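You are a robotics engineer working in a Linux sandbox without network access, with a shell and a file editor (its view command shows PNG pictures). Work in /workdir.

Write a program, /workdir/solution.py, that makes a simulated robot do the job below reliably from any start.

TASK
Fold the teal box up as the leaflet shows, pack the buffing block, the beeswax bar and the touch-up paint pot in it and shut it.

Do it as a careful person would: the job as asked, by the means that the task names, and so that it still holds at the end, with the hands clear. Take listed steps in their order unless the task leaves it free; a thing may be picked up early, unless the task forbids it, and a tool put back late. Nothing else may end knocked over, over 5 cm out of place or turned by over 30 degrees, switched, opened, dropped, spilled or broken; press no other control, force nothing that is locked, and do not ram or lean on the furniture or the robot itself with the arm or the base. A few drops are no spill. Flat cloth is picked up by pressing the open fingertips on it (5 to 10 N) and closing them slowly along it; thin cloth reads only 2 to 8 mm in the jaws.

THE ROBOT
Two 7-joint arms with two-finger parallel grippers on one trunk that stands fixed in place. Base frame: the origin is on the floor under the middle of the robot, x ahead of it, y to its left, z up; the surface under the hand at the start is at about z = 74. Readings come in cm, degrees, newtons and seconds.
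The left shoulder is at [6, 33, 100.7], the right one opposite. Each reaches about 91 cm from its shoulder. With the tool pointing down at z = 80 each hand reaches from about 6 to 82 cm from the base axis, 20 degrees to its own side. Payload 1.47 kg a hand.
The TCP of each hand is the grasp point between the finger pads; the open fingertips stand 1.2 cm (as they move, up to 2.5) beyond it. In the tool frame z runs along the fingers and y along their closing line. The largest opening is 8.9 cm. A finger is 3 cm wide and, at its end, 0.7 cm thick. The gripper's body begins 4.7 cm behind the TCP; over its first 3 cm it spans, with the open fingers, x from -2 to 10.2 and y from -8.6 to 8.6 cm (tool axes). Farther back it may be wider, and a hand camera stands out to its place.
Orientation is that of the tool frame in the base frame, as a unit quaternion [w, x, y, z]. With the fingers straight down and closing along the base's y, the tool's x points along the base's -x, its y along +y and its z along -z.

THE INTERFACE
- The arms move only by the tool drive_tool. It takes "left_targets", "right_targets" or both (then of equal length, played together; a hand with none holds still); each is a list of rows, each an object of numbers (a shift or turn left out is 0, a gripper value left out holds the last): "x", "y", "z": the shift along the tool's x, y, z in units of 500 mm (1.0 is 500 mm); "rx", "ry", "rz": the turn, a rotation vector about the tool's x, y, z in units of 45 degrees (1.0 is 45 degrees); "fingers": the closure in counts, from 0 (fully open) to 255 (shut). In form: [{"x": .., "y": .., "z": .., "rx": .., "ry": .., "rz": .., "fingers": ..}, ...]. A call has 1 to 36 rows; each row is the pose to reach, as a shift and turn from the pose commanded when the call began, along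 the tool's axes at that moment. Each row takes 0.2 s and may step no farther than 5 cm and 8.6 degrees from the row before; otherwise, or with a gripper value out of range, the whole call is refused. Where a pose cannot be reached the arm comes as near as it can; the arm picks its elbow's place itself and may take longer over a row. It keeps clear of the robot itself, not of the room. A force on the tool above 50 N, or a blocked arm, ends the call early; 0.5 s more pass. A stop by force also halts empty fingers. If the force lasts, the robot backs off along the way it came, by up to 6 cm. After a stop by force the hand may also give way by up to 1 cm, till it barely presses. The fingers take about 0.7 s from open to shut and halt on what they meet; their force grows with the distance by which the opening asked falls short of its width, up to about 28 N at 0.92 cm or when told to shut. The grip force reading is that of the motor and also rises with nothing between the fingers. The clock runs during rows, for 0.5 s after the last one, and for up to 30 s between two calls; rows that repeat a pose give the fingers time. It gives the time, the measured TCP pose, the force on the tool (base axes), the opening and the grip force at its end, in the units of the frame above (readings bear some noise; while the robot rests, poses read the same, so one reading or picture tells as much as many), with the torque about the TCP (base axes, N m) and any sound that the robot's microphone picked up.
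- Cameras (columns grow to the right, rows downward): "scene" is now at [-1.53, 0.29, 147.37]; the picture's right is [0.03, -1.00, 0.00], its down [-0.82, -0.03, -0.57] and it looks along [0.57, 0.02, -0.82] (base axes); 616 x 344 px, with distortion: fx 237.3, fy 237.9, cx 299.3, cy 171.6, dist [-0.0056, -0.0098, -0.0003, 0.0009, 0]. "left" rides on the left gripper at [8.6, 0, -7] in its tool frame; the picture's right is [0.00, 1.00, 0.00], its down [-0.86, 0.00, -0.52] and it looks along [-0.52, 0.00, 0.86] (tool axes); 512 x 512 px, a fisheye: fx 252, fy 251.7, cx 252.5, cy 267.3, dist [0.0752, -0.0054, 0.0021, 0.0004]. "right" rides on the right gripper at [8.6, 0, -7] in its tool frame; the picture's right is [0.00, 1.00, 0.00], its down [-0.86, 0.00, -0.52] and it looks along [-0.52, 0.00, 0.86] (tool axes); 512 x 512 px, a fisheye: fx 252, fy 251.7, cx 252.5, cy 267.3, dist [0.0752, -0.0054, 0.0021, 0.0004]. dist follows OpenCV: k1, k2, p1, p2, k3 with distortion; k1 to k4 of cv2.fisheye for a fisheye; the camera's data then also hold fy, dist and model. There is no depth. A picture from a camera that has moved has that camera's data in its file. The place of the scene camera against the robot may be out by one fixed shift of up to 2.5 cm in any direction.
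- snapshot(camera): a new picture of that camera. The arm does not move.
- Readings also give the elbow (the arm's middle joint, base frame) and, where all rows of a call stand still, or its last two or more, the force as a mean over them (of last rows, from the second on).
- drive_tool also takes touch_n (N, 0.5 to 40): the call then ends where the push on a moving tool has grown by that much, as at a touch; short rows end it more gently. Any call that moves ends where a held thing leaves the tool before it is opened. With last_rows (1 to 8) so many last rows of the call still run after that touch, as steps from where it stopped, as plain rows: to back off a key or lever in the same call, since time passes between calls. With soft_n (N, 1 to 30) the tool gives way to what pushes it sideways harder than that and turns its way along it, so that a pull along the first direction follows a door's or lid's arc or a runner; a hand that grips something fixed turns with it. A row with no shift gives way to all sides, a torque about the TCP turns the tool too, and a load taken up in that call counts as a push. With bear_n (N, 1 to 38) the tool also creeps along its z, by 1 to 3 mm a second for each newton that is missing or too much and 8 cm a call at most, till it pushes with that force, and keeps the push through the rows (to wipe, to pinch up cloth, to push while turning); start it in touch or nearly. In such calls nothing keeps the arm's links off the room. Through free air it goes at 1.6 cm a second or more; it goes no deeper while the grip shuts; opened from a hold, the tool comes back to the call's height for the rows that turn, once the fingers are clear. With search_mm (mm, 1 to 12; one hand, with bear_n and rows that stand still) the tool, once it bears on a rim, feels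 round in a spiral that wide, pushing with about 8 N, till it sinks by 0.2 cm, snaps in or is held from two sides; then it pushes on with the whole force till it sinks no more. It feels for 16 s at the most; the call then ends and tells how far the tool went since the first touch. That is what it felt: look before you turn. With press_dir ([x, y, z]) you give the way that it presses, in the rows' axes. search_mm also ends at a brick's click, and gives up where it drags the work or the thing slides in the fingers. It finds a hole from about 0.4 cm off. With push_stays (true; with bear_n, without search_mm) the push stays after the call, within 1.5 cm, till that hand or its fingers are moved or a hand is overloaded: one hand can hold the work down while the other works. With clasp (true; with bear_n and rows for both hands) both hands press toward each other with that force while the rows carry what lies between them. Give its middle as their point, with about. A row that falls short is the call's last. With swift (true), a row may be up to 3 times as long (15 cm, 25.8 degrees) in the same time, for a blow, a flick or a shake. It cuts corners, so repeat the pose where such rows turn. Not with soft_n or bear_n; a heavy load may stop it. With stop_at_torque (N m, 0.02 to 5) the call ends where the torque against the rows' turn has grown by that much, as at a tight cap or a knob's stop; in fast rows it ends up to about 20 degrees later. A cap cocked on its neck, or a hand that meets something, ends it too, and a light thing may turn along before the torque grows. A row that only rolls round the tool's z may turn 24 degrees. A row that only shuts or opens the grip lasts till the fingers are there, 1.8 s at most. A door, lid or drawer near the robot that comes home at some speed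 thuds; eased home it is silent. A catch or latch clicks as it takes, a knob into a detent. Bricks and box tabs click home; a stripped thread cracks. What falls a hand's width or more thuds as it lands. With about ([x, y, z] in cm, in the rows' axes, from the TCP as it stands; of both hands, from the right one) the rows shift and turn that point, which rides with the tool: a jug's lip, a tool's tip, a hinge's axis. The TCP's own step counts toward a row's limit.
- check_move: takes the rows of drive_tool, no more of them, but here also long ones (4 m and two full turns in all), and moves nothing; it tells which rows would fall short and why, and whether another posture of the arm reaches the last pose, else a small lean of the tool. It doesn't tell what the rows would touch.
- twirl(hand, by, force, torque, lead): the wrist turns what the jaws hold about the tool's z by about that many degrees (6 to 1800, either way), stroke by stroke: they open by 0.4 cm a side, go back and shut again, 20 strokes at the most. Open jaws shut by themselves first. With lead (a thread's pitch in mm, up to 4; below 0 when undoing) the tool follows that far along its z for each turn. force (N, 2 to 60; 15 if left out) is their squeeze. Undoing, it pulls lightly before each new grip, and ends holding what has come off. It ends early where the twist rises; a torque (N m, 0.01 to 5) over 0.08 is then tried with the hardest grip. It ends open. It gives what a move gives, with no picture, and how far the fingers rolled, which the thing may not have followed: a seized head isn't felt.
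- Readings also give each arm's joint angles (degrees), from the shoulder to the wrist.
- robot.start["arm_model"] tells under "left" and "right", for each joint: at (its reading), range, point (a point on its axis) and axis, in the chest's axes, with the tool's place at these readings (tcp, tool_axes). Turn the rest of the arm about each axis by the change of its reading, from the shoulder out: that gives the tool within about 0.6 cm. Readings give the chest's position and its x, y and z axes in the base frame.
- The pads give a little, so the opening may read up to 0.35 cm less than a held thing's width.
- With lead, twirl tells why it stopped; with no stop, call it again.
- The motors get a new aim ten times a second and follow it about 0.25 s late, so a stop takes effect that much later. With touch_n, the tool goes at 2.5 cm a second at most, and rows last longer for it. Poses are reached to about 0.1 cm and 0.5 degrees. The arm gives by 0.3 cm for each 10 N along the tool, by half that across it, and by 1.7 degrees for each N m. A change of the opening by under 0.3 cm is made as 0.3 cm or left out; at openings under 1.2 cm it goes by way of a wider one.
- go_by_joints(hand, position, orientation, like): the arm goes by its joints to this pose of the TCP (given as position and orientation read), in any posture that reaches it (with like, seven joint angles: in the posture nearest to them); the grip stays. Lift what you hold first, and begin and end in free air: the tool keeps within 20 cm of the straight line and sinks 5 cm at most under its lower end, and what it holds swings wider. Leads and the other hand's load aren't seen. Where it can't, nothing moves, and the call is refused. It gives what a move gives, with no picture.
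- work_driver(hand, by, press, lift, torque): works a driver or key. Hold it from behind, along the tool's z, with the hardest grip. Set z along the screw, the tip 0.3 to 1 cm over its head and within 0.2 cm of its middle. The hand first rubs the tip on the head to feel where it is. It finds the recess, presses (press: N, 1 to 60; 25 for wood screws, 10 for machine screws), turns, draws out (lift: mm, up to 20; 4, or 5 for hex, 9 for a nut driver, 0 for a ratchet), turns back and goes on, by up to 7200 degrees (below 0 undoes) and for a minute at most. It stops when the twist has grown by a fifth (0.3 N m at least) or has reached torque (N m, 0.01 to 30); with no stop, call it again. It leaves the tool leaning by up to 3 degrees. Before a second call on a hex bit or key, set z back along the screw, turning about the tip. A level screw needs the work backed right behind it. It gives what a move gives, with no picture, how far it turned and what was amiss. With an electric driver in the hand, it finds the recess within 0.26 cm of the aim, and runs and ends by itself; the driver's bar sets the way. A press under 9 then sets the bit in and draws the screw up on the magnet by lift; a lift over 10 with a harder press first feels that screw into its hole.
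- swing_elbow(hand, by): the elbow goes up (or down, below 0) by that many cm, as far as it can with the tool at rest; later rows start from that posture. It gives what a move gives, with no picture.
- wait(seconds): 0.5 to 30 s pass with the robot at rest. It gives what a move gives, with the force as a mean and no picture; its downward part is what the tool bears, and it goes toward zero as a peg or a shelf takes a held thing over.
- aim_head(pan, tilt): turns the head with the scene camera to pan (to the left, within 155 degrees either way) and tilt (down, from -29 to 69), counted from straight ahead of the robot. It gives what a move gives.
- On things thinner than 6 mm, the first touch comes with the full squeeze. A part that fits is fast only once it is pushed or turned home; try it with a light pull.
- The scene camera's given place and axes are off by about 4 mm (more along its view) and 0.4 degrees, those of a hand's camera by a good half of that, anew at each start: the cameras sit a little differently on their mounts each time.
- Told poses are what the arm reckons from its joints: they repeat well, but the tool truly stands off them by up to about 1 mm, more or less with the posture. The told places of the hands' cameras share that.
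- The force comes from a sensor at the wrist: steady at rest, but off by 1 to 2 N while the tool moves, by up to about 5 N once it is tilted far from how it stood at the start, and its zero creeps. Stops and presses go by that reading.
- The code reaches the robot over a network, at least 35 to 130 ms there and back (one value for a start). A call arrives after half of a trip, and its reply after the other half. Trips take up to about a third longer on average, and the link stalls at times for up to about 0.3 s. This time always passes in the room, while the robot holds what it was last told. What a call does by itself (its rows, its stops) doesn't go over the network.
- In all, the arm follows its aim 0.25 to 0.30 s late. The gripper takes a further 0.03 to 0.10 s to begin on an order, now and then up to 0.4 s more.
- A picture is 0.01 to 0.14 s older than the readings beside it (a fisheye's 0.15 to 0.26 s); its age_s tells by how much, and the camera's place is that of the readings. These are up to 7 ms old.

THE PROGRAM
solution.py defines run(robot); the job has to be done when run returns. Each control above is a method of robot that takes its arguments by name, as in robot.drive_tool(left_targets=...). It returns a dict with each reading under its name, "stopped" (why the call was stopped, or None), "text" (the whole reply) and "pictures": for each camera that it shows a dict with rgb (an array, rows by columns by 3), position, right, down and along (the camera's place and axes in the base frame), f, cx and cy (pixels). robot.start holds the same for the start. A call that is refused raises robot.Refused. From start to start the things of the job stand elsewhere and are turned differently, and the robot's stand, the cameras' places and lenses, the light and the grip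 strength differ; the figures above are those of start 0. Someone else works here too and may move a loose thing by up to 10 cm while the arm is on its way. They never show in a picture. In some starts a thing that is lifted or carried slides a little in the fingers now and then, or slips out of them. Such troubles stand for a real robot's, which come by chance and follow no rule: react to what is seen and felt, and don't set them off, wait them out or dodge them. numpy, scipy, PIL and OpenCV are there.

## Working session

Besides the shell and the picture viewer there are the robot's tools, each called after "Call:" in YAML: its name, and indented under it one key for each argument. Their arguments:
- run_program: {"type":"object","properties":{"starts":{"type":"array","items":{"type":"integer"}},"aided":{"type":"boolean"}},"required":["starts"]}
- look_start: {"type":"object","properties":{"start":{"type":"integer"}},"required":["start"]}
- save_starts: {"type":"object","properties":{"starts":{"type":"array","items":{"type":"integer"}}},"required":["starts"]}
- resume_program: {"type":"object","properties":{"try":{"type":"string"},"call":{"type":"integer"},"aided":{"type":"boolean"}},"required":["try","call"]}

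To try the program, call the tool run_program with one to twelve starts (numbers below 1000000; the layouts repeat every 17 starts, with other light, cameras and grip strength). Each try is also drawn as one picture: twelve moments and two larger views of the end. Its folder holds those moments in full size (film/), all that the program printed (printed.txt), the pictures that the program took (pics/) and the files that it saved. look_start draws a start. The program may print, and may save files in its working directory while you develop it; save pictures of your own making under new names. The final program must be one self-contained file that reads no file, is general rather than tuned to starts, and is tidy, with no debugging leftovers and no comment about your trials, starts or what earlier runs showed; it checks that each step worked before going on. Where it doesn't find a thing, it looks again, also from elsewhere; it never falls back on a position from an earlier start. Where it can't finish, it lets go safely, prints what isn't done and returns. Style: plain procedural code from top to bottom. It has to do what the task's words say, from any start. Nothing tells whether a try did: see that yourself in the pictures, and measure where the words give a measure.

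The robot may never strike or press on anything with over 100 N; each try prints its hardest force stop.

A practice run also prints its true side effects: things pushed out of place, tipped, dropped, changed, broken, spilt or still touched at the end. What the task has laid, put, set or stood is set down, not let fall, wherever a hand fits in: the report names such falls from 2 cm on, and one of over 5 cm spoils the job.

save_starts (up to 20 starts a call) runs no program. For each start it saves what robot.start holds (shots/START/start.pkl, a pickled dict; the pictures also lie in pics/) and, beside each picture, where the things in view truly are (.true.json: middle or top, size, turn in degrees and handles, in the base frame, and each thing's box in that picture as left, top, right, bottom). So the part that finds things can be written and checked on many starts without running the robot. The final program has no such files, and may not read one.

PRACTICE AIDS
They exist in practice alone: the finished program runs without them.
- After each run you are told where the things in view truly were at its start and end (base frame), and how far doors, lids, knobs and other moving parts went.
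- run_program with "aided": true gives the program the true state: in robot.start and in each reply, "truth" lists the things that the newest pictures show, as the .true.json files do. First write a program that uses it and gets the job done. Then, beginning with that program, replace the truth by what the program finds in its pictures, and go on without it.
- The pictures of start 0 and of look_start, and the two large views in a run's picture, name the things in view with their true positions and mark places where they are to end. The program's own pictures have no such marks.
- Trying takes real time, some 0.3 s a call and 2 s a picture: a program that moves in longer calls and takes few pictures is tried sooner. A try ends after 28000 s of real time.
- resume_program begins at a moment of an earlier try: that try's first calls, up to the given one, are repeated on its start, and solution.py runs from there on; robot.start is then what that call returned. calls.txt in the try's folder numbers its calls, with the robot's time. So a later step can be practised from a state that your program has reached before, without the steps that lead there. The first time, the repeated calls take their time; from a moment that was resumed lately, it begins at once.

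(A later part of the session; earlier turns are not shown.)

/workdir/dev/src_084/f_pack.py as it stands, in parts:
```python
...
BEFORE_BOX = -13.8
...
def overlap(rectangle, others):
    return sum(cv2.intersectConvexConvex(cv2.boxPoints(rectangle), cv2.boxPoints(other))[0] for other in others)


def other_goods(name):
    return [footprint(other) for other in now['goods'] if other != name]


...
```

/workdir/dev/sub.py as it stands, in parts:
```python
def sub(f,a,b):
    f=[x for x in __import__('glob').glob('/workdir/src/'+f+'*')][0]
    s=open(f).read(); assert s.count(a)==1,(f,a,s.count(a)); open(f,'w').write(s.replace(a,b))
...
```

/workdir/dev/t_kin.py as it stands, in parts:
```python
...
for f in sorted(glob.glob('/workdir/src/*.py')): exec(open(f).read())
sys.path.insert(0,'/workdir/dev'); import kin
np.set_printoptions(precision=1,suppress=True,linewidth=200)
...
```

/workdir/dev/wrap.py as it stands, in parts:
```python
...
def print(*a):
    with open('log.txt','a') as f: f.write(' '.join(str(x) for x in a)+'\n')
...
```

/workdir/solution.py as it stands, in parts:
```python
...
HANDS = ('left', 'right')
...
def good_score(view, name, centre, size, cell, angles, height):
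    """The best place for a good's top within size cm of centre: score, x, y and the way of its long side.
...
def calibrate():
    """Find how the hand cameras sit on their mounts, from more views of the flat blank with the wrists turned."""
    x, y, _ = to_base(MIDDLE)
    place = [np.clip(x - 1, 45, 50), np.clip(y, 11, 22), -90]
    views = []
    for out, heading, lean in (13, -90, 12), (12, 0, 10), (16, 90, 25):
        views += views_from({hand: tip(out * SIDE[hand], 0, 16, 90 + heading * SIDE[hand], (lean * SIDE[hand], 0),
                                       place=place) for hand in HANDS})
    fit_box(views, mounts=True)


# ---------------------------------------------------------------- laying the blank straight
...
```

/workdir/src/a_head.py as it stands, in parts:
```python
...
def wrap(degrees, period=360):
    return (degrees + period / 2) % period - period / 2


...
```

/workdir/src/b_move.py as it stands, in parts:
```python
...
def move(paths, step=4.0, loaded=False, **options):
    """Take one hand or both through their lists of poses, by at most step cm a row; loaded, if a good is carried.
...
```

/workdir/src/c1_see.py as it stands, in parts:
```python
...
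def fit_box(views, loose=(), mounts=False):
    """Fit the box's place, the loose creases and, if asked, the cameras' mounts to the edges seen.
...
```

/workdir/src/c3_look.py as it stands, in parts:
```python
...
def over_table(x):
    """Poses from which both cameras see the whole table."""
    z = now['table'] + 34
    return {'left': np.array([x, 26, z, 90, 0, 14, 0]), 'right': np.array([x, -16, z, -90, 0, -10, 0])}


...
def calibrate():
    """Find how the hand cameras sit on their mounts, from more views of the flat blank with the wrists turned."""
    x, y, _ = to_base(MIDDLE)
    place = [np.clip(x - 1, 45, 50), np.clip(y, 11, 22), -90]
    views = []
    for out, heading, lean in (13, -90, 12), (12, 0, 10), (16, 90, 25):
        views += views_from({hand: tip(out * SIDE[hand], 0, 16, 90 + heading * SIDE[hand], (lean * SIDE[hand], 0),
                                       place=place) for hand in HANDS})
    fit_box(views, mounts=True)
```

```bash
cd /workdir && sed -n 740,1160p solution.py
```

```text
            hold_beside('front wall')
            lift_edge('front wall', 70)
            move({'right': [at_crease('front wall', 4.6, 11.5), at_crease('front wall', 11.5, 11.5)]})
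            now['folds']['front wall'] = 26
        except Trouble as trouble:
            print('lifting the front wall:', trouble)
        look(['front wall'], ['wall top', 'inner wall'])
        if now['folds']['front wall'] > 17:
            return
    raise Trouble('the front wall does not come up')


def roll_front():
    """Push the front wall upright, and bend the inner wall over its top, with the shut fingers."""
    def finger(y, z, lean):
        return tip(1.5, y, z, 0, (0, -lean))
    move({'right': [finger(-19.5, 12, 0), finger(-19.5, 2, 0)]})
    rise = [finger(-7.4 - 10.3 * cos(angle) + 2 * sin(lean) - 1.25 * cos(lean) + 0.4 * (angle == 90),
                   0.15 + 10.3 * sin(angle) - 2 * cos(lean) - 1.25 * sin(lean), lean)
            for angle, lean in ((25, 0), (35, 4), (45, 9), (60, 15), (75, 15), (90, 15))]
    over = [finger(-7.4 + 3.5 * sin(angle) - behind * cos(angle), 5.05 + 3.5 * cos(angle) + behind * sin(angle), 15)
            for angle in (20, 45, 70, 90, 105) for behind in [0.15 + 0.7 * abs(cos(angle + 15))]]
    move({'right': rise + over + [finger(-5, 7, 15), finger(-9, 11, 15)]}, step=0.8)


def pinch_front():
    """Reach over the front wall, draw the inner wall down and pinch both together. Tells whether they met."""
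    def near_pad(y, z, lean, gap=4.4):
        return tip(1.5, y, z, 0, (0, -lean), gap, (0, gap / 2))
    move({'right': [near_pad(-18, 11, 10), near_pad(-18, 6.5, 10), near_pad(-15, 6.5, 20)]})
    move({'right': [near_pad(*point) for point in ((-13, 6, 25), (-11, 4.4, 31), (-9, 4.2, 31), (-7.6, 4.1, 30),
                                                  (-7.55, 3.5, 20), (-7.55, 2.5, 12), (-7.55, 1.6, 8))]}, step=0.5)
    for z, lean, gap in ((1.0, 4, 3.7), (0.6, 2, 3.1), (0.15, 0, 3.1), (0.2, 0, 2.7), (0.25, 0, 2.3), (0.3, 0, 1.9),
                         (0.35, 0, 1.5), (0.4, 0, 1.1)):
        move({'right': [near_pad(-7.55, z, lean, gap)] * 3}, step=0.5)
    for z in (0.4, 1.0, 1.6, 0.6):
        move({'right': [np.array([*near_pad(-7.55, z, 0, 1)[:6], 0])] * 4}, step=0.3)
        met = opening('right') < 1.3
        if met:
            break
    move({'right': [near_pad(-9.06, 1, 0, 4)] * 4})
    move({'right': [near_pad(-9.06, 6.5, 8, 4), near_pad(-11, 10, 8, 4)]})
    return met


def press_wall_top(x):
    move({'right': [tip(x, -6.95, z, 0) for z in (12, 5.8)]})
    move({'right': [tip(x, -6.95, z, 0) for z in (4.2, 4.2, 5.8)]}, step=0.2)


def lock_front():
    """Roll the front wall over the ears and press its tabs home."""
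    for _ in range(4):
        met = False
        try:
            hold_beside('front wall')
            roll_front()
            met = pinch_front()
        except Trouble as trouble:
            print('rolling the front wall:', trouble)
        now['folds'].update(zip(('front wall', 'wall top', 'inner wall'), (90, 85, 95) if met else (50, 55, 35)))
        look(['front wall'], [] if met else ['wall top', 'inner wall'])
        if now['folds']['front wall'] > 78:
            break
    else:
        raise Trouble('the front wall does not stay up')
    now['folds'].update({name: 90 for name in PANELS if 'side' in name or 'front' in name})
    look()
    for x in (1.5, -4.7, 4.7):
        if now['clicks'] < 2:
            press_wall_top(x)
    if now['clicks'] < 2:
        print('the tabs were not both heard to click')


def grip_front(x=0.0, lean=0.0):
    """Take the front wall in the right hand."""
    move({'right': [tip(x, -7.07, z, 0, (lean, 0), 5) for z in (12, 8, 2.1)]})
    move({'right': [shifted('right', gap=0)] * 3})
    if not 0.6 < opening('right') < 1.4:
        raise Trouble('the front wall is not between the fingers')


def move_box(goal):
    """Slide and turn the box by its front wall to a place where the next step is within reach."""
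    for _ in range(4):
        if np.all(np.abs(now['box'] - goal) < [2, 2, 6]):
            return
        try:
            move({'left': [np.array([goal[0], goal[1] + 35, now['table'] + 26, 90, 0, 0, 0])]})
            grip_front()
            move({'right': [tip(0, -7.07, 2, 0, place=place) for place in np.linspace(now['box'], goal, 12)]}, step=1)
            now['box'] = np.array(goal, float)
        except Trouble as trouble:
            print('moving the box:', trouble)
        look()
    raise Trouble('the box could not be moved')


def lift_lid_by_wing():
    """Swing the lid and the back wall up by the left wing."""
    def on_wing(wall, lid=0, gap=0.0, up=0.0):
        lean = max(30 - wall - lid, -35)
        point = [0, 7.4, 0.15] + turn([wall, 0, 0]) @ ([-8.1, 4.8, 0] + turn([lid, 0, 0]) @ [0, 8.3, 1.3])
        return np.array([*tip(*(point + turn([-lean, 0, 0]) @ [0, 0, up]), 90, (5, lean))[:6], gap])
    start = now['folds']['back wall'], now['folds']['lid']
    move({'left': [on_wing(*start, 4, up) for up in (12, 5, 0)] + [on_wing(*start)] * 3})
    if not 0.15 < opening('left') < 0.7:
        raise Trouble('the wing is not between the fingers')
    move({'left': [on_wing(*angles) for angles in np.linspace(start, [78, 0], 7)]}, step=1.5)
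    pause(3)
    move({'left': [on_wing(angle) for angle in (65, 52, 40)]}, step=1.5)
    move({'left': [on_wing(40, 0, 4)] * 3 + [on_wing(40, 0, 4, 6)]})


def raise_back():
    """Crease the back wall, so that it stays up with the lid far enough for a finger to get beneath."""
    for _ in range(5):
        try:
            grip_front(3, 25)
            lift_lid_by_wing()
            now['folds']['back wall'] = 32
        except Trouble as trouble:
            print('raising the back wall:', trouble)
        look(['back wall', 'lid'], ['flap'])
        if now['folds']['back wall'] > 22:
            return
    raise Trouble('the back wall does not stay up')


def fold_box():
    for hand in HANDS:
        crease(f'{hand} side', 158, 30, 90)
    for hand in HANDS:
        fold_ears(hand)
    raise_front()
    lock_front()
    y = free_place(WORK_YAW)[1]
    move_box([35, y, WORK_YAW])
    for hand in HANDS:
        crease(f'{hand} wing', 185, 10, 103)
    move_box([max(40, now['edge'] + 11), y, 0])
    crease('flap', 115, 0.5, 55)
    raise_back()


# ---------------------------------------------------------------- packing

TABLE = (0, 0, 0)
BEFORE_BOX = -13.8
WALLS = [((0, -7.1), (17.6, 1), 0), ((-8.65, 0), (0.4, 15), 0), ((8.65, 0), (0.4, 15), 0), ((0, 17), (17.6, 20), 0)]


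def view_over(x, y, z):
    """A picture of that spot from the right hand, with the elbow turned away from the wall beside the table."""
    pose = tip(x + 4, y, z, 0, gap=8.87, place=TABLE)
    take_posture('right', pose, np.interp(x, (33, 47), (35, -15)))
    move({'right': [pose] * 4})
    return take_view('right')


def find_good(name):
    """Look for a good where it was last seen, else all over the table, and measure it from close above."""
    raise_hands(12)
    last = [(*now['goods'][name][:2], 14, 13)] if name in now['goods'] else []
    for x, y, z, size in last + [(45, -15, 30, 30), (55, -8, 24, 22), (35, -15, 24, 22), (40, 8, 24, 20)]:
        for _ in range(3):
            support = CARD if np.hypot(*(now['box'][:2] - [x, y])) < 17 else BOARD
            place = spot_goods(view_over(x, y, z), (x, y), size, support).get(name)
            if place is None:
                break
            now['goods'][name] = place
            if z < 15 and np.hypot(place[0] - x, place[1] - y) < 4:
                return
            x, y, z, size = *place[:2], 14, 8
    raise Trouble(f'the {name} is not to be seen')


def footprint(name):
    """A good as seen from above, in the box frame: middle, size and turn."""
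    x, y, angle = now['goods'][name]
    return to_box([x, y, 0])[:2], GOODS[name][:2], angle - now['box'][2]


def overlap(rectangle, others):
    return sum(cv2.intersectConvexConvex(cv2.boxPoints(rectangle), cv2.boxPoints(other))[0] for other in others)


def other_goods(name):
    return [footprint(other) for other in now['goods'] if other != name]


def choose_grip(name, misses):
    """The grip that keeps the fingers clearest of the walls and the other goods, or the next best after each miss.
    Gives its place and heading, the width gripped, the opening, and whether it is the plain one across the middle."""
    middle, (length, width), angle = footprint(name)
    if length == width:
        choices = [(0, heading, width, play) for play in (2, 1.2) for heading in (0, -90, 45, -45)]
    else:
        choices = [(0, angle, width, play) for play in (2, 1.2)]
        choices += [choice for shift in (0, 1, -1) for choice in
                    [(0.6 * shift, angle + 90, length, 1.6), (1.8 * shift, angle, width, 1.6)]]
    grips = []
    for shift, heading, span, play in choices:
        spot = middle + shift * np.array([cos(heading), sin(heading)])
        crowding = (overlap((spot, (3.4, span + play + 3.6), heading), WALLS)
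                    + overlap((spot, (3.2, span + play + 1.8), heading), other_goods(name)))
        grips.append((round(crowding), len(grips), spot, wrap(heading, 180), span, span + play, not shift and span == width))
    return sorted(grips)[misses % len(grips)][2:]


def pick_up(name, misses):
    """Feel for the surface on both sides of a good, and grip it just above. Tells whether the grip is the plain one."""
    spot, heading, span, gap, plain = choose_grip(name, misses)
    move({'right': [tip(*spot, z, heading, gap=gap) for z in (10, 6)]})
    move({'right': [tip(*spot, -0.4, heading, gap=gap)]}, step=0.4, touch_n=3)
    grip = tip(*spot, max(felt_tip('right')[2], 0) + 0.3, heading, gap=span)
    move({'right': [np.array([*grip[:6], gap])] * 2 + [np.array([*grip[:6], 0])] * 4})
    if not -0.6 < opening('right') - span < 0.4:
        raise Trouble('it is not between the fingers')
    return plain


def free_spot(name):
    """A spot before the box with room for the fingers all round."""
    return min([(x, BEFORE_BOX) for x in (0, 7, -6, 14)], key=lambda spot: overlap((spot, (9, 9), 0), other_goods(name)))


def set_down():
    """Lower what the right hand holds until it is borne, and let go. Gives the fingertips' height there."""
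    move({'right': [shifted('right', z=-0.3 - felt_tip('right')[2])]}, step=0.4, touch_n=4)
    height = felt_tip('right')[2]
    move({'right': [shifted('right', z=0.1, gap=min(opening('right') + 1, 8.87))] * 4})
    move({'right': [shifted('right', z=12 - height)]}, step=3)
    return height


def carry(name, x, y):
    """Carry the good, low over the table and high over the box's walls, to a spot of the box frame, and set it down."""
    near = np.abs(felt_tip('right')[:2]).max() < 13
    path = [shifted('right', z=(7 if near else 5) - felt_tip('right')[2])]
    path += [tip(x, BEFORE_BOX, z, 0) for z in (5, 7) if not near] + [tip(x, y, 7, 0), tip(x, y, 3.8, 0)]
    width = opening('right')
    try:
        move({'right': path}, step=2.5, loaded=True)
    finally:
        now['goods'][name] = now['pose']['right'][[0, 1, 3]]
    if opening('right') < width - 1:
        raise Trouble('it slipped out of the fingers')
    if set_down() > 2:
        raise Trouble('it came down on something')


def goods_in_box():
    """Look into the box. Tells for each good that lies there whether it is at its place."""
    seen = spot_goods(look(loose=['back wall', 'lid'])[1], now['box'][:2], 9, CARD)
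    now['goods'].update(seen)
    return {name: np.linalg.norm(middle - GOODS[name][3]) < 1.1 and abs(wrap(angle, 180)) * (length > width) < 12
            for name in seen for middle, (length, width), angle in [footprint(name)] if np.abs(middle).max() < 7}


def pack_goods():
    """Put in one good after the other. One that lies in the box, but was not set down at its place, comes first.
    One that can only be gripped awkwardly is set down before the box and taken anew."""
    waiting, misses, set_in = list(GOODS), dict.fromkeys(GOODS, 0), set()
    for _ in range(24):
        name = waiting[0]
        set_in.discard(name)
        try:
            find_good(name)
            misses[name] += 1
            plain = pick_up(name, misses[name] - 1)
            misses[name] = 0
            carry(name, *(GOODS[name][3] if plain else free_spot(name)))
            set_in.add(name)
        except Trouble as trouble:
            print(f'packing the {name}:', trouble)
        inside = goods_in_box()
        waiting = [name for name in inside if not (inside[name] and name in set_in)]
        waiting += [name for name in GOODS if name not in inside]
        if not waiting:
            return
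    raise Trouble(f'the {waiting[0]} is not at its place in the box')


# ---------------------------------------------------------------- shutting

def before_front(y, z, lean):
    """The right hand's pose with the back of its fingertips at that point, facing the box."""
    return tip(0, y, z, 0, (0, -lean), spot=(0, -0.7))


def behind_lid(y, z, lean):
    """The left hand's pose with the foot of its fingers' flat side at that point, behind the lid."""
    return tip(0, y, z, 90, (0, lean), spot=(-1.45, 0))


def lid_point(angle, along):
    """The y and z of the lid's outside, so far from its crease, when it is ajar by that angle."""
    return np.array([7.4 - along * cos(angle) + 0.15 * sin(angle), 4.95 + along * sin(angle) + 0.15 * cos(angle)])


def astride_lid(angle, fold, along, up=0.0):
    """The right hand's pose with one fingertip on the lid and the other on the flap, so far from its crease."""
    far = lid_point(angle, 11)
    near = lid_point(angle, 13.95) + along * np.array([-cos(fold - angle), -sin(fold - angle)])
    y, z = far - near
    return tip(0, *((far + near) / 2 + [0, up]), 0, (0, -np.degrees(np.arctan2(z, y))), np.hypot(y, z))


def swing_lid_over():
    """The left hand pushes the lid up and over from behind, while the right one backs the front wall.
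    If the lid's crease has gone soft, the back wall is pushed up by its own edge."""
    def at_lid_end(angle, away=0.0):
        lean = np.interp(angle, (45, 75), (30, 20))
        y, z = 18.6 * np.array([cos(angle), sin(angle)]) - 5 * np.array([sin(lean), cos(lean)])
        return behind_lid(7.4 + y + away, max(z, 2), lean)
    wall, lid = now['folds']['back wall'], now['folds']['lid']
    start = min(wall + 0.75 * lid, 70)
    move({'right': [before_front(-10, 12, 30), before_front(-9, 3, 48), before_front(-7.6, 3, 48)]}, step=2)
    move({'left': [behind_lid(20, 22, 0), behind_lid(33, 20, 10), at_lid_end(start, 7)]})
    move({'left': [at_lid_end(angle) for angle in np.linspace(start, 87 if lid < 22 else 70, 7)]}, step=1)
    if lid >= 22:
        angles = np.linspace(max(wall, 30), 88, 6)
        move({'left': [behind_lid(7.3 + 4.8 * cos(angle), 4.8 * sin(angle) - 1, 20) for angle in angles]}, step=1)
    move({'left': [behind_lid(*lid_point(angle, 4), 20) for angle in (88, 65, 45, 23)]}, step=0.5)


def tuck_flap():
    """The right hand takes the lid over, and pinches the flap in and down while the left one backs the box."""
    move({'right': [before_front(-11, 4, 48), before_front(-13, 12, 20), astride_lid(23, 45, 3.6, 3)]}, step=2)
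    move({'right': [astride_lid(21, 45, 3.6)]}, step=0.5)
    move({'left': [behind_lid(y, z, 6) for y, z in ((6, 9), (9.5, 8), (9.5, 4.1), (7.4, 4.1))]}, step=1)
    for stage in (22, 75, 3), (22, 97, 2.8), (22, 116, 2.8), (17, 120, 2.3), (12, 120, 1.7):
        move({'right': [astride_lid(*stage)] * 2}, step=0.3)
    for angle, gap, lean in (9, 3.1, 22), (7, 3.7, 12), (5, 4.4, 5), (2, 5.2, 5), (-1, 5.2, 5):
        move({'right': [tip(0, *lid_point(angle, 11), 0, (0, -lean), gap, (0, -gap / 2))] * 2}, step=0.3)
        if felt_force('right')[2] > 12:
            raise Trouble('the flap does not go in')
    move({'left': [shifted('left', y=2)], 'right': [shifted('right', z=3)]}, step=0.4)


def press_lid():
    move({'right': [tip(0, -4, z, 0) for z in (14, 9.5)]})
    move({'right': [tip(0, -4, 4.8, 0)]}, step=0.3, touch_n=12)


def shut_box():
    """Shut the lid. It stays down only if its flap and wings are inside; a flap that is partly in is pressed home."""
    shut = {'back wall': 88, 'lid': 91, 'flap': 88, 'left wing': 90, 'right wing': 90}
    sprung = dict(now['folds'], **{'back wall': 46, 'lid': 50, 'flap': 50})
    ajar = 180
    for _ in range(5):
        try:
            if ajar > 16:
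                swing_lid_over()
                tuck_flap()
            else:
                press_lid()
        except Trouble as trouble:
            print('shutting the lid:', trouble)
        look(loose=['back wall', 'lid', 'flap'], guesses=[shut, sprung, {}])
        ajar = 180 - now['folds']['back wall'] - now['folds']['lid']
        if ajar < 7:
            return
    raise Trouble('the lid does not stay shut')


# ---------------------------------------------------------------- the job

def get_ready(robot):
    now.update(robot=robot, reply=robot.start, table=74.0, box=np.array([50.0, 15.0, -90.0]), clicks=0,
               goods={}, folds={name: 0 for name in PANELS},
               mounts={hand: np.zeros(6) for hand in HANDS}, pose={hand: np.zeros(7) for hand in HANDS})
    now['pose'] = {hand: measured(hand) for hand in HANDS}


def survey():
    """Find the blank, the goods and the room there is to work in."""
    for hand, pose in over_table(46).items():
        take_posture(hand, pose, ELBOW_OUT[hand])
    views = find_flat_blank(46, mounts=True)
    now['goods'] = spot_goods(views[1], (50, -17), 28, BOARD)
    for name in GOODS:
        if name not in now['goods']:
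            find_good(name)
    measure_room(views)
    calibrate()
    feel_table()


def let_go():
    """Set down what may be held, and take the hands clear."""
    if opening('right') > 2 and now['pose']['right'][6] == 0:
        set_down()
    raise_hands(22)


def run(robot):
    get_ready(robot)
    steps = [('find the things', survey), ('lay the blank straight', lay_blank_straight),
             ('fold the box', fold_box), ('pack the goods', pack_goods), ('shut the box', shut_box)]
    for k, (_, step) in enumerate(steps):
        try:
            step()
        except (Trouble, robot.Refused) as trouble:
            print(f'Stopped, because {trouble}. Not done:', ', '.join(what for what, _ in steps[k:]))
            break
    else:
        print('The box is folded, packed and shut.')
    try:
        let_go()
    except (Trouble, robot.Refused) as trouble:
        print('The hands could not be taken clear:', trouble)
```

```bash
cd /workdir && cat dev/sub.py && cat dev/final.py && awk 'length>120{print FILENAME": "FNR": "length": "$0}' src/*.py && python3 -m pyflakes solution.py 2>&1 | head; cat dev/brief.py | head -60
```

```text
def sub(f,a,b):
    f=[x for x in __import__('glob').glob('/workdir/src/'+f+'*')][0]
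    s=open(f).read(); assert s.count(a)==1,(f,a,s.count(a)); open(f,'w').write(s.replace(a,b))
def cut(f,a,b,new):
    """replace from marker a up to (not including) marker b (None = end)"""
    f=[x for x in __import__('glob').glob('/workdir/src/'+f+'*')][0]
    s=open(f).read(); i=s.index(a); j=s.index(b,i+1) if b else len(s); open(f,'w').write(s[:i]+new+s[j:])
#!/usr/bin/env python3
import glob,os
os.chdir('/workdir')
src='\n\n\n'.join(open(f).read().strip('\n') for f in sorted(glob.glob('src/*.py')))+'\n'
open('solution.py','w').write(src); compile(src,'s','exec'); print(len(src.split('\n')),'lines; longest',max(map(len,src.split('\n'))))
src/c2_goods.py: 40: 123:         candidates.append((*good_score(view, name, (x, y), 1, 0.1, angle + np.arange(-8, 9, 1.5), support + height), name))
src/f_pack.py: 62: 125:         grips.append((round(crowding), len(grips), spot, wrap(heading, 180), span, span + play, not shift and span == width))
src/f_pack.py: 80: 121:     return min([(x, BEFORE_BOX) for x in (0, 7, -6, 14)], key=lambda spot: overlap((spot, (9, 9), 0), other_goods(name)))
python3.13: No module named pyflakes
#!/usr/bin/env python3
"""brief logs of the last N runs: only what is unusual"""
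import sys,glob,re
n=int(sys.argv[1]); ds=sorted(glob.glob('/workdir/runs/*/'),key=lambda d:[int(x) for x in re.findall(r'\d+',d)])
ds=[d for d in ds if glob.glob(d+'log.txt')][-n:]
for d in ds:
    print('####',d[14:-1]); L=open(d+'log.txt').read().split('\n'); blk=[]; marks=[]
    for l in L:
        if l.startswith('=='):
            st=l.split()[2]; marks.append(l.split()[1])
            looks=[x for x in blk if ' look ' in x or ' found ' in x]
            usual={'zz':0,'survey(':1,'lay_bla':5,'lock_fr':2,'pack_go':3,'move_bo':2}.get(st,1)
            odd=len(looks)>usual or any(float(re.search(r'(look|found) ([\d.]+)',x)[2])<0.8 for x in looks) or any(('!' in x and 'click' not in x and 'left the tool' not in x) or re.match(r'[a-zA-Z]',x) for x in blk)
            odd|=any(abs(int(a)-int(b))>9 for x in looks for a,b in re.findall(r"(?<!BW)~(-?\d+)/(-?\d+)",x))
            if odd: print('\n'.join(x[:190] for x in blk)); print(l)
            else:
                for x in blk:
                    if 'posture' in x or 'room' in x or (st=='shut_bo' and ' look ' in x): print(x[:110])
                if 'elbow' in l: print(l)
            blk=[]
        elif l: blk.append(l)
    print('\n'.join(x[:300] for x in blk[-25:])) if blk else 0
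    print('marks',' '.join(f'{i+1}@{m}' for i,m in enumerate(marks)))
```

```bash
cd /workdir && cat > /tmp/ed.py <<'EOF'
import sys; sys.path.insert(0,'/workdir/dev')
from sub import *
sub('c2',"""        candidates.append((*good_score(view, name, (x, y), 1, 0.1, angle + np.arange(-8, 9, 1.5), support + height), name))
""","""        finer = good_score(view, name, (x, y), 1, 0.1, angle + np.arange(-8, 9, 1.5), support + height)
        candidates.append((*finer, name))
""")
sub('f_',"""        grips.append((round(crowding), len(grips), spot, wrap(heading, 180), span, span + play, not shift and span == width))
""","""        plain = not shift and span == width
        grips.append((round(crowding), len(grips), spot, wrap(heading, 180), span, span + play, plain))
""")
sub('f_',"""    return min([(x, BEFORE_BOX) for x in (0, 7, -6, 14)], key=lambda spot: overlap((spot, (9, 9), 0), other_goods(name)))
""","""    spots = [(x, BEFORE_BOX) for x in (0, 7, -6, 14)]
    return min(spots, key=lambda spot: overlap((spot, (9, 9), 0), other_goods(name)))
""")
sub('c3',"""    fit_box(views, mounts=True)
""","""    fit_box(views, mounts=True)
    move({hand: [pose] for hand, pose in over_table(50).items()})
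""") if False else None
EOF
python3 /tmp/ed.py; grep -n "fit_box(views, mounts=True)" src/*.py; sed -n 1,200p dev/wrap.py | head -120
```

```text
src/c3_look.py:89:    fit_box(views, mounts=True)

# ================= dev wrapper
import pickle, base64, time, traceback
from PIL import Image
np.set_printoptions(precision=2,suppress=True,linewidth=200)
D={'truth':{},'last':{}}
def print(*a):
    with open('log.txt','a') as f: f.write(' '.join(str(x) for x in a)+'\n')
SH={'left side':'LS','right side':'RS','left front ear':'LF','right front ear':'RF','left back ear':'LB','right back ear':'RB','front wall':'FW','wall top':'WT','inner wall':'IW','back wall':'BW','lid':'LID','left wing':'LW','right wing':'RW','flap':'FL'}
def note(r):
    for t in r.get('truth') or []:
        D['truth'][t['name'].replace('teal box ','').replace('lid wing','wing').replace('lid flap','flap')]=t
def extra(r):
    return ' | '.join(l for l in r['text'].split('\n') if 'as much as was asked' not in l and not l.startswith(('time','left_','right_','chest','head','left joints','right joints','stops so far')))
def fmt(v,n=1): return '('+','.join(f'{x:.{n}f}' for x in v)+')'
def _ext(q,e):
    a=(turn([0,0,q[0]])@turn([0,q[1],0])@turn([0,0,q[2]]))[1,1]; return e[1]-9*abs(a)-4.5*np.sqrt(1-a*a)
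class Proxy:
    def __init__(s,r): s.r=r; s.start=r.start; s.Refused=r.Refused
    def __getattr__(s,k):
        def call(**kw):
            r=getattr(s.r,k)(**kw); D['n']+=1; note(r)
            if 'right_elbow' in r and D['n']>1 and _ext(r['right_joint angles'],r['right_elbow'])<D.get('elbow',0): D.update(elbow=_ext(r['right_joint angles'],r['right_elbow']),ewho=f"{D['n']}"+fmt(r['right_position'],0)+fmt(r['right_joint angles'][:4],0))
            if k in('drive_tool','go_by_joints') and extra(r) and (D.get('verbose') or not('left the tool' in extra(r) and 'pinch_front' in str(traceback.extract_stack()))): print('   !',D['n'],extra(r).replace('the commanded pose is now the measured one','').replace(', approached as far as the arm can','').replace(' (1 is at the shoulder)','').replace('(the readings are from after the stop)','')[:230],fmt(r['left_wrist_force'],0),fmt(r['right_wrist_force'],0))
            if k=='snapshot': pickle.dump(({c:dict(p) for c,p in r['pictures'].items()},r.get('truth'),{a:b for a,b in now.items() if a not in('robot','reply')}),open(f'v{D["n"]:03d}.pkl','wb'))
            return r
        return call
def show(tag,*hs):
    T=D['truth']; L=D['last']; s=f'{D["n"]:3d} {tag:10s}'
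    for k,v in SH.items():
        if k in T and abs(T[k]['now']-L.get(k,0))>1.9: s+=f' {v}={T[k]["now"]:.0f}'; L[k]=T[k]['now']
    b=T.get('teal box')
    if b:
        d=to_box(b['centre']); e=wrap(b['yaw']-now['box'][2])
        if max(abs(d[0]),abs(d[1]),abs(e)/6,abs(d[2]-.15),b['tilt']/10)>.16: s+=f' off={fmt(d)},{e:.1f},t{b["tilt"]}'
    for h in hs: s+=f' {h[0]}:{fmt(felt_tip(h))}F{fmt(felt_force(h),0)}'+(f'o={opening(h)}' if opening(h)>0.05 else '')
    print(s)
def trace(name,before=None,after=None):
    f=globals()[name]
    def g(*a,**k):
        if before: before(*a,**k)
        r=f(*a,**k)
        if after: after(r,*a,**k)
        return r
    globals()[name]=g
def _fit(r,*a,**k): D['share']=r
trace('fit_box',after=_fit)
def _look(r,unknown=(),loose=(),*a,**k):
    T=D['truth']; show(f'look {D["share"]:.2f} '+' '.join(f'{SH[n]}~{now["folds"][n]:.0f}'+(f'/{T[n]["now"]:.0f}' if n in T else '') for n in [*unknown,*loose]))
trace('look',after=_look)
trace('find_flat_blank',after=lambda r,*a,**k: show(f'found {D["share"]:.2f} {fmt(now["box"])}'))
def _move(r,paths,*a,**k):
    n=traceback.extract_stack()[-3].name
    if D.get('verbose') and n not in('raise_hands','views_from','hold_down'): show(n[:10],*(HANDS if D.get('both') else paths))
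trace('hold_down',after=lambda r,h,*a,**k: D.get('verbose') and show('hold',h))
trace('move',after=_move)
def _packed(r):
    T=D['truth']; print('   packed',' '.join(n[-3:]+'+-'[not ok]+fmt(footprint(n)[0]) for n,ok in r.items()),'true',' '.join(n[-3:]+fmt(to_box(T[n]['centre']))+(f"t{T[n]['tilt']}" if T[n]['tilt'] else '') for n in GOODS if n in T and abs(to_box(T[n]['centre'])[1])<18))
trace('goods_in_box',after=_packed)
def _found(r,n):
    T=D['truth']; print(f'{D["n"]:3d} find {n[-3:]}',fmt(now['goods'][n]),'true',fmt([*T[n]['centre'],T[n]['yaw'],T[n]['tilt']]) if n in T else '')
trace('find_good',after=_found)
trace('choose_grip',after=lambda r,*a: r[4] or print('    grip',fmt(r[0]),round(r[1]),r[2]))
trace('calibrate',after=lambda r: show(f'calib {D["share"]:.2f} '+' '.join(fmt(m,2) for m in now['mounts'].values())))
trace('measure_room',after=lambda r,v: print('    room',now['edge'],now['far'],round(now['right'],1),{n[-3:]:fmt(p) for n,p in now['goods'].items()}))
trace('take_posture',before=lambda h,p,t: D.update(q=now['reply'][h+'_joint angles']),after=lambda r,h,p,t: D.get('post') and h=='right' and print(f'    posture {D["q"][2]:.0f}>{t:.0f}',fmt(now['reply'][h+'_joint angles'][:3],0)))
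def run(robot):
    D['n']=CALL; note(robot.start); robot=Proxy(robot); get_ready(robot)
    if STATE: now.update(pickle.loads(base64.b64decode(STATE)))
    try:
        for stage in STAGES:
            D['verbose']=stage[0]=='+'; stage=stage.lstrip('+'); t0=time.process_time()
            exec(stage,globals())
            e=D.pop("elbow",0); print(f'== {D["n"]} {stage[:7]} {fmt(now["box"],0)}'+(f' elbow={e:.0f}@{D["ewho"]}' if e<-45.2 else ''))
            pickle.dump({k:v for k,v in now.items() if k not in('robot','reply')},open(f'state{D["n"]}.pkl','wb'))
    except Exception as e:
        print('FAILED',D['n'],repr(e),[f.name for f in traceback.extract_tb(e.__traceback__)][2:] if isinstance(e,Trouble) else traceback.format_exc()[-700:]); print([now['reply'][h+'_joint angles'] for h in HANDS])
```

```bash
cd /workdir && cat > /tmp/ed.py <<'EOF'
import sys; sys.path.insert(0,'/workdir/dev')
from sub import *
sub('c3',"""    fit_box(views, mounts=True)
""" if False else """                                       place=place) for hand in HANDS})
    fit_box(views, mounts=True)
""","""                                       place=place) for hand in HANDS})
    fit_box(views, mounts=True)
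    move({hand: [pose] for hand, pose in over_table(48).items()})
""")
EOF
python3 /tmp/ed.py; python3 dev/final.py; python3 - <<'EOF'
import ast,re
s=open('/workdir/solution.py').read(); t=ast.parse(s)
names=[n.name for n in t.body if isinstance(n,(ast.FunctionDef,ast.ClassDef))]+[x.id for n in t.body if isinstance(n,ast.Assign) for x in n.targets if isinstance(x,ast.Name)]
print([n for n in names if len(re.findall(r'\b'+n+r'\b',s))<2])
for f in [n for n in ast.walk(t) if isinstance(n,ast.FunctionDef)]:
    st={x.id for x in ast.walk(f) if isinstance(x,ast.Name) and isinstance(x.ctx,ast.Store)}|{a.arg for a in f.args.args}
    ld={x.id for x in ast.walk(f) if isinstance(x,ast.Name) and isinstance(x.ctx,ast.Load)}
    if st-ld-{'_'}: print(f.name,st-ld-{'_'})
EOF
cp -r src dev/src_097
```

```text
1158 lines; longest 120
['run']
```

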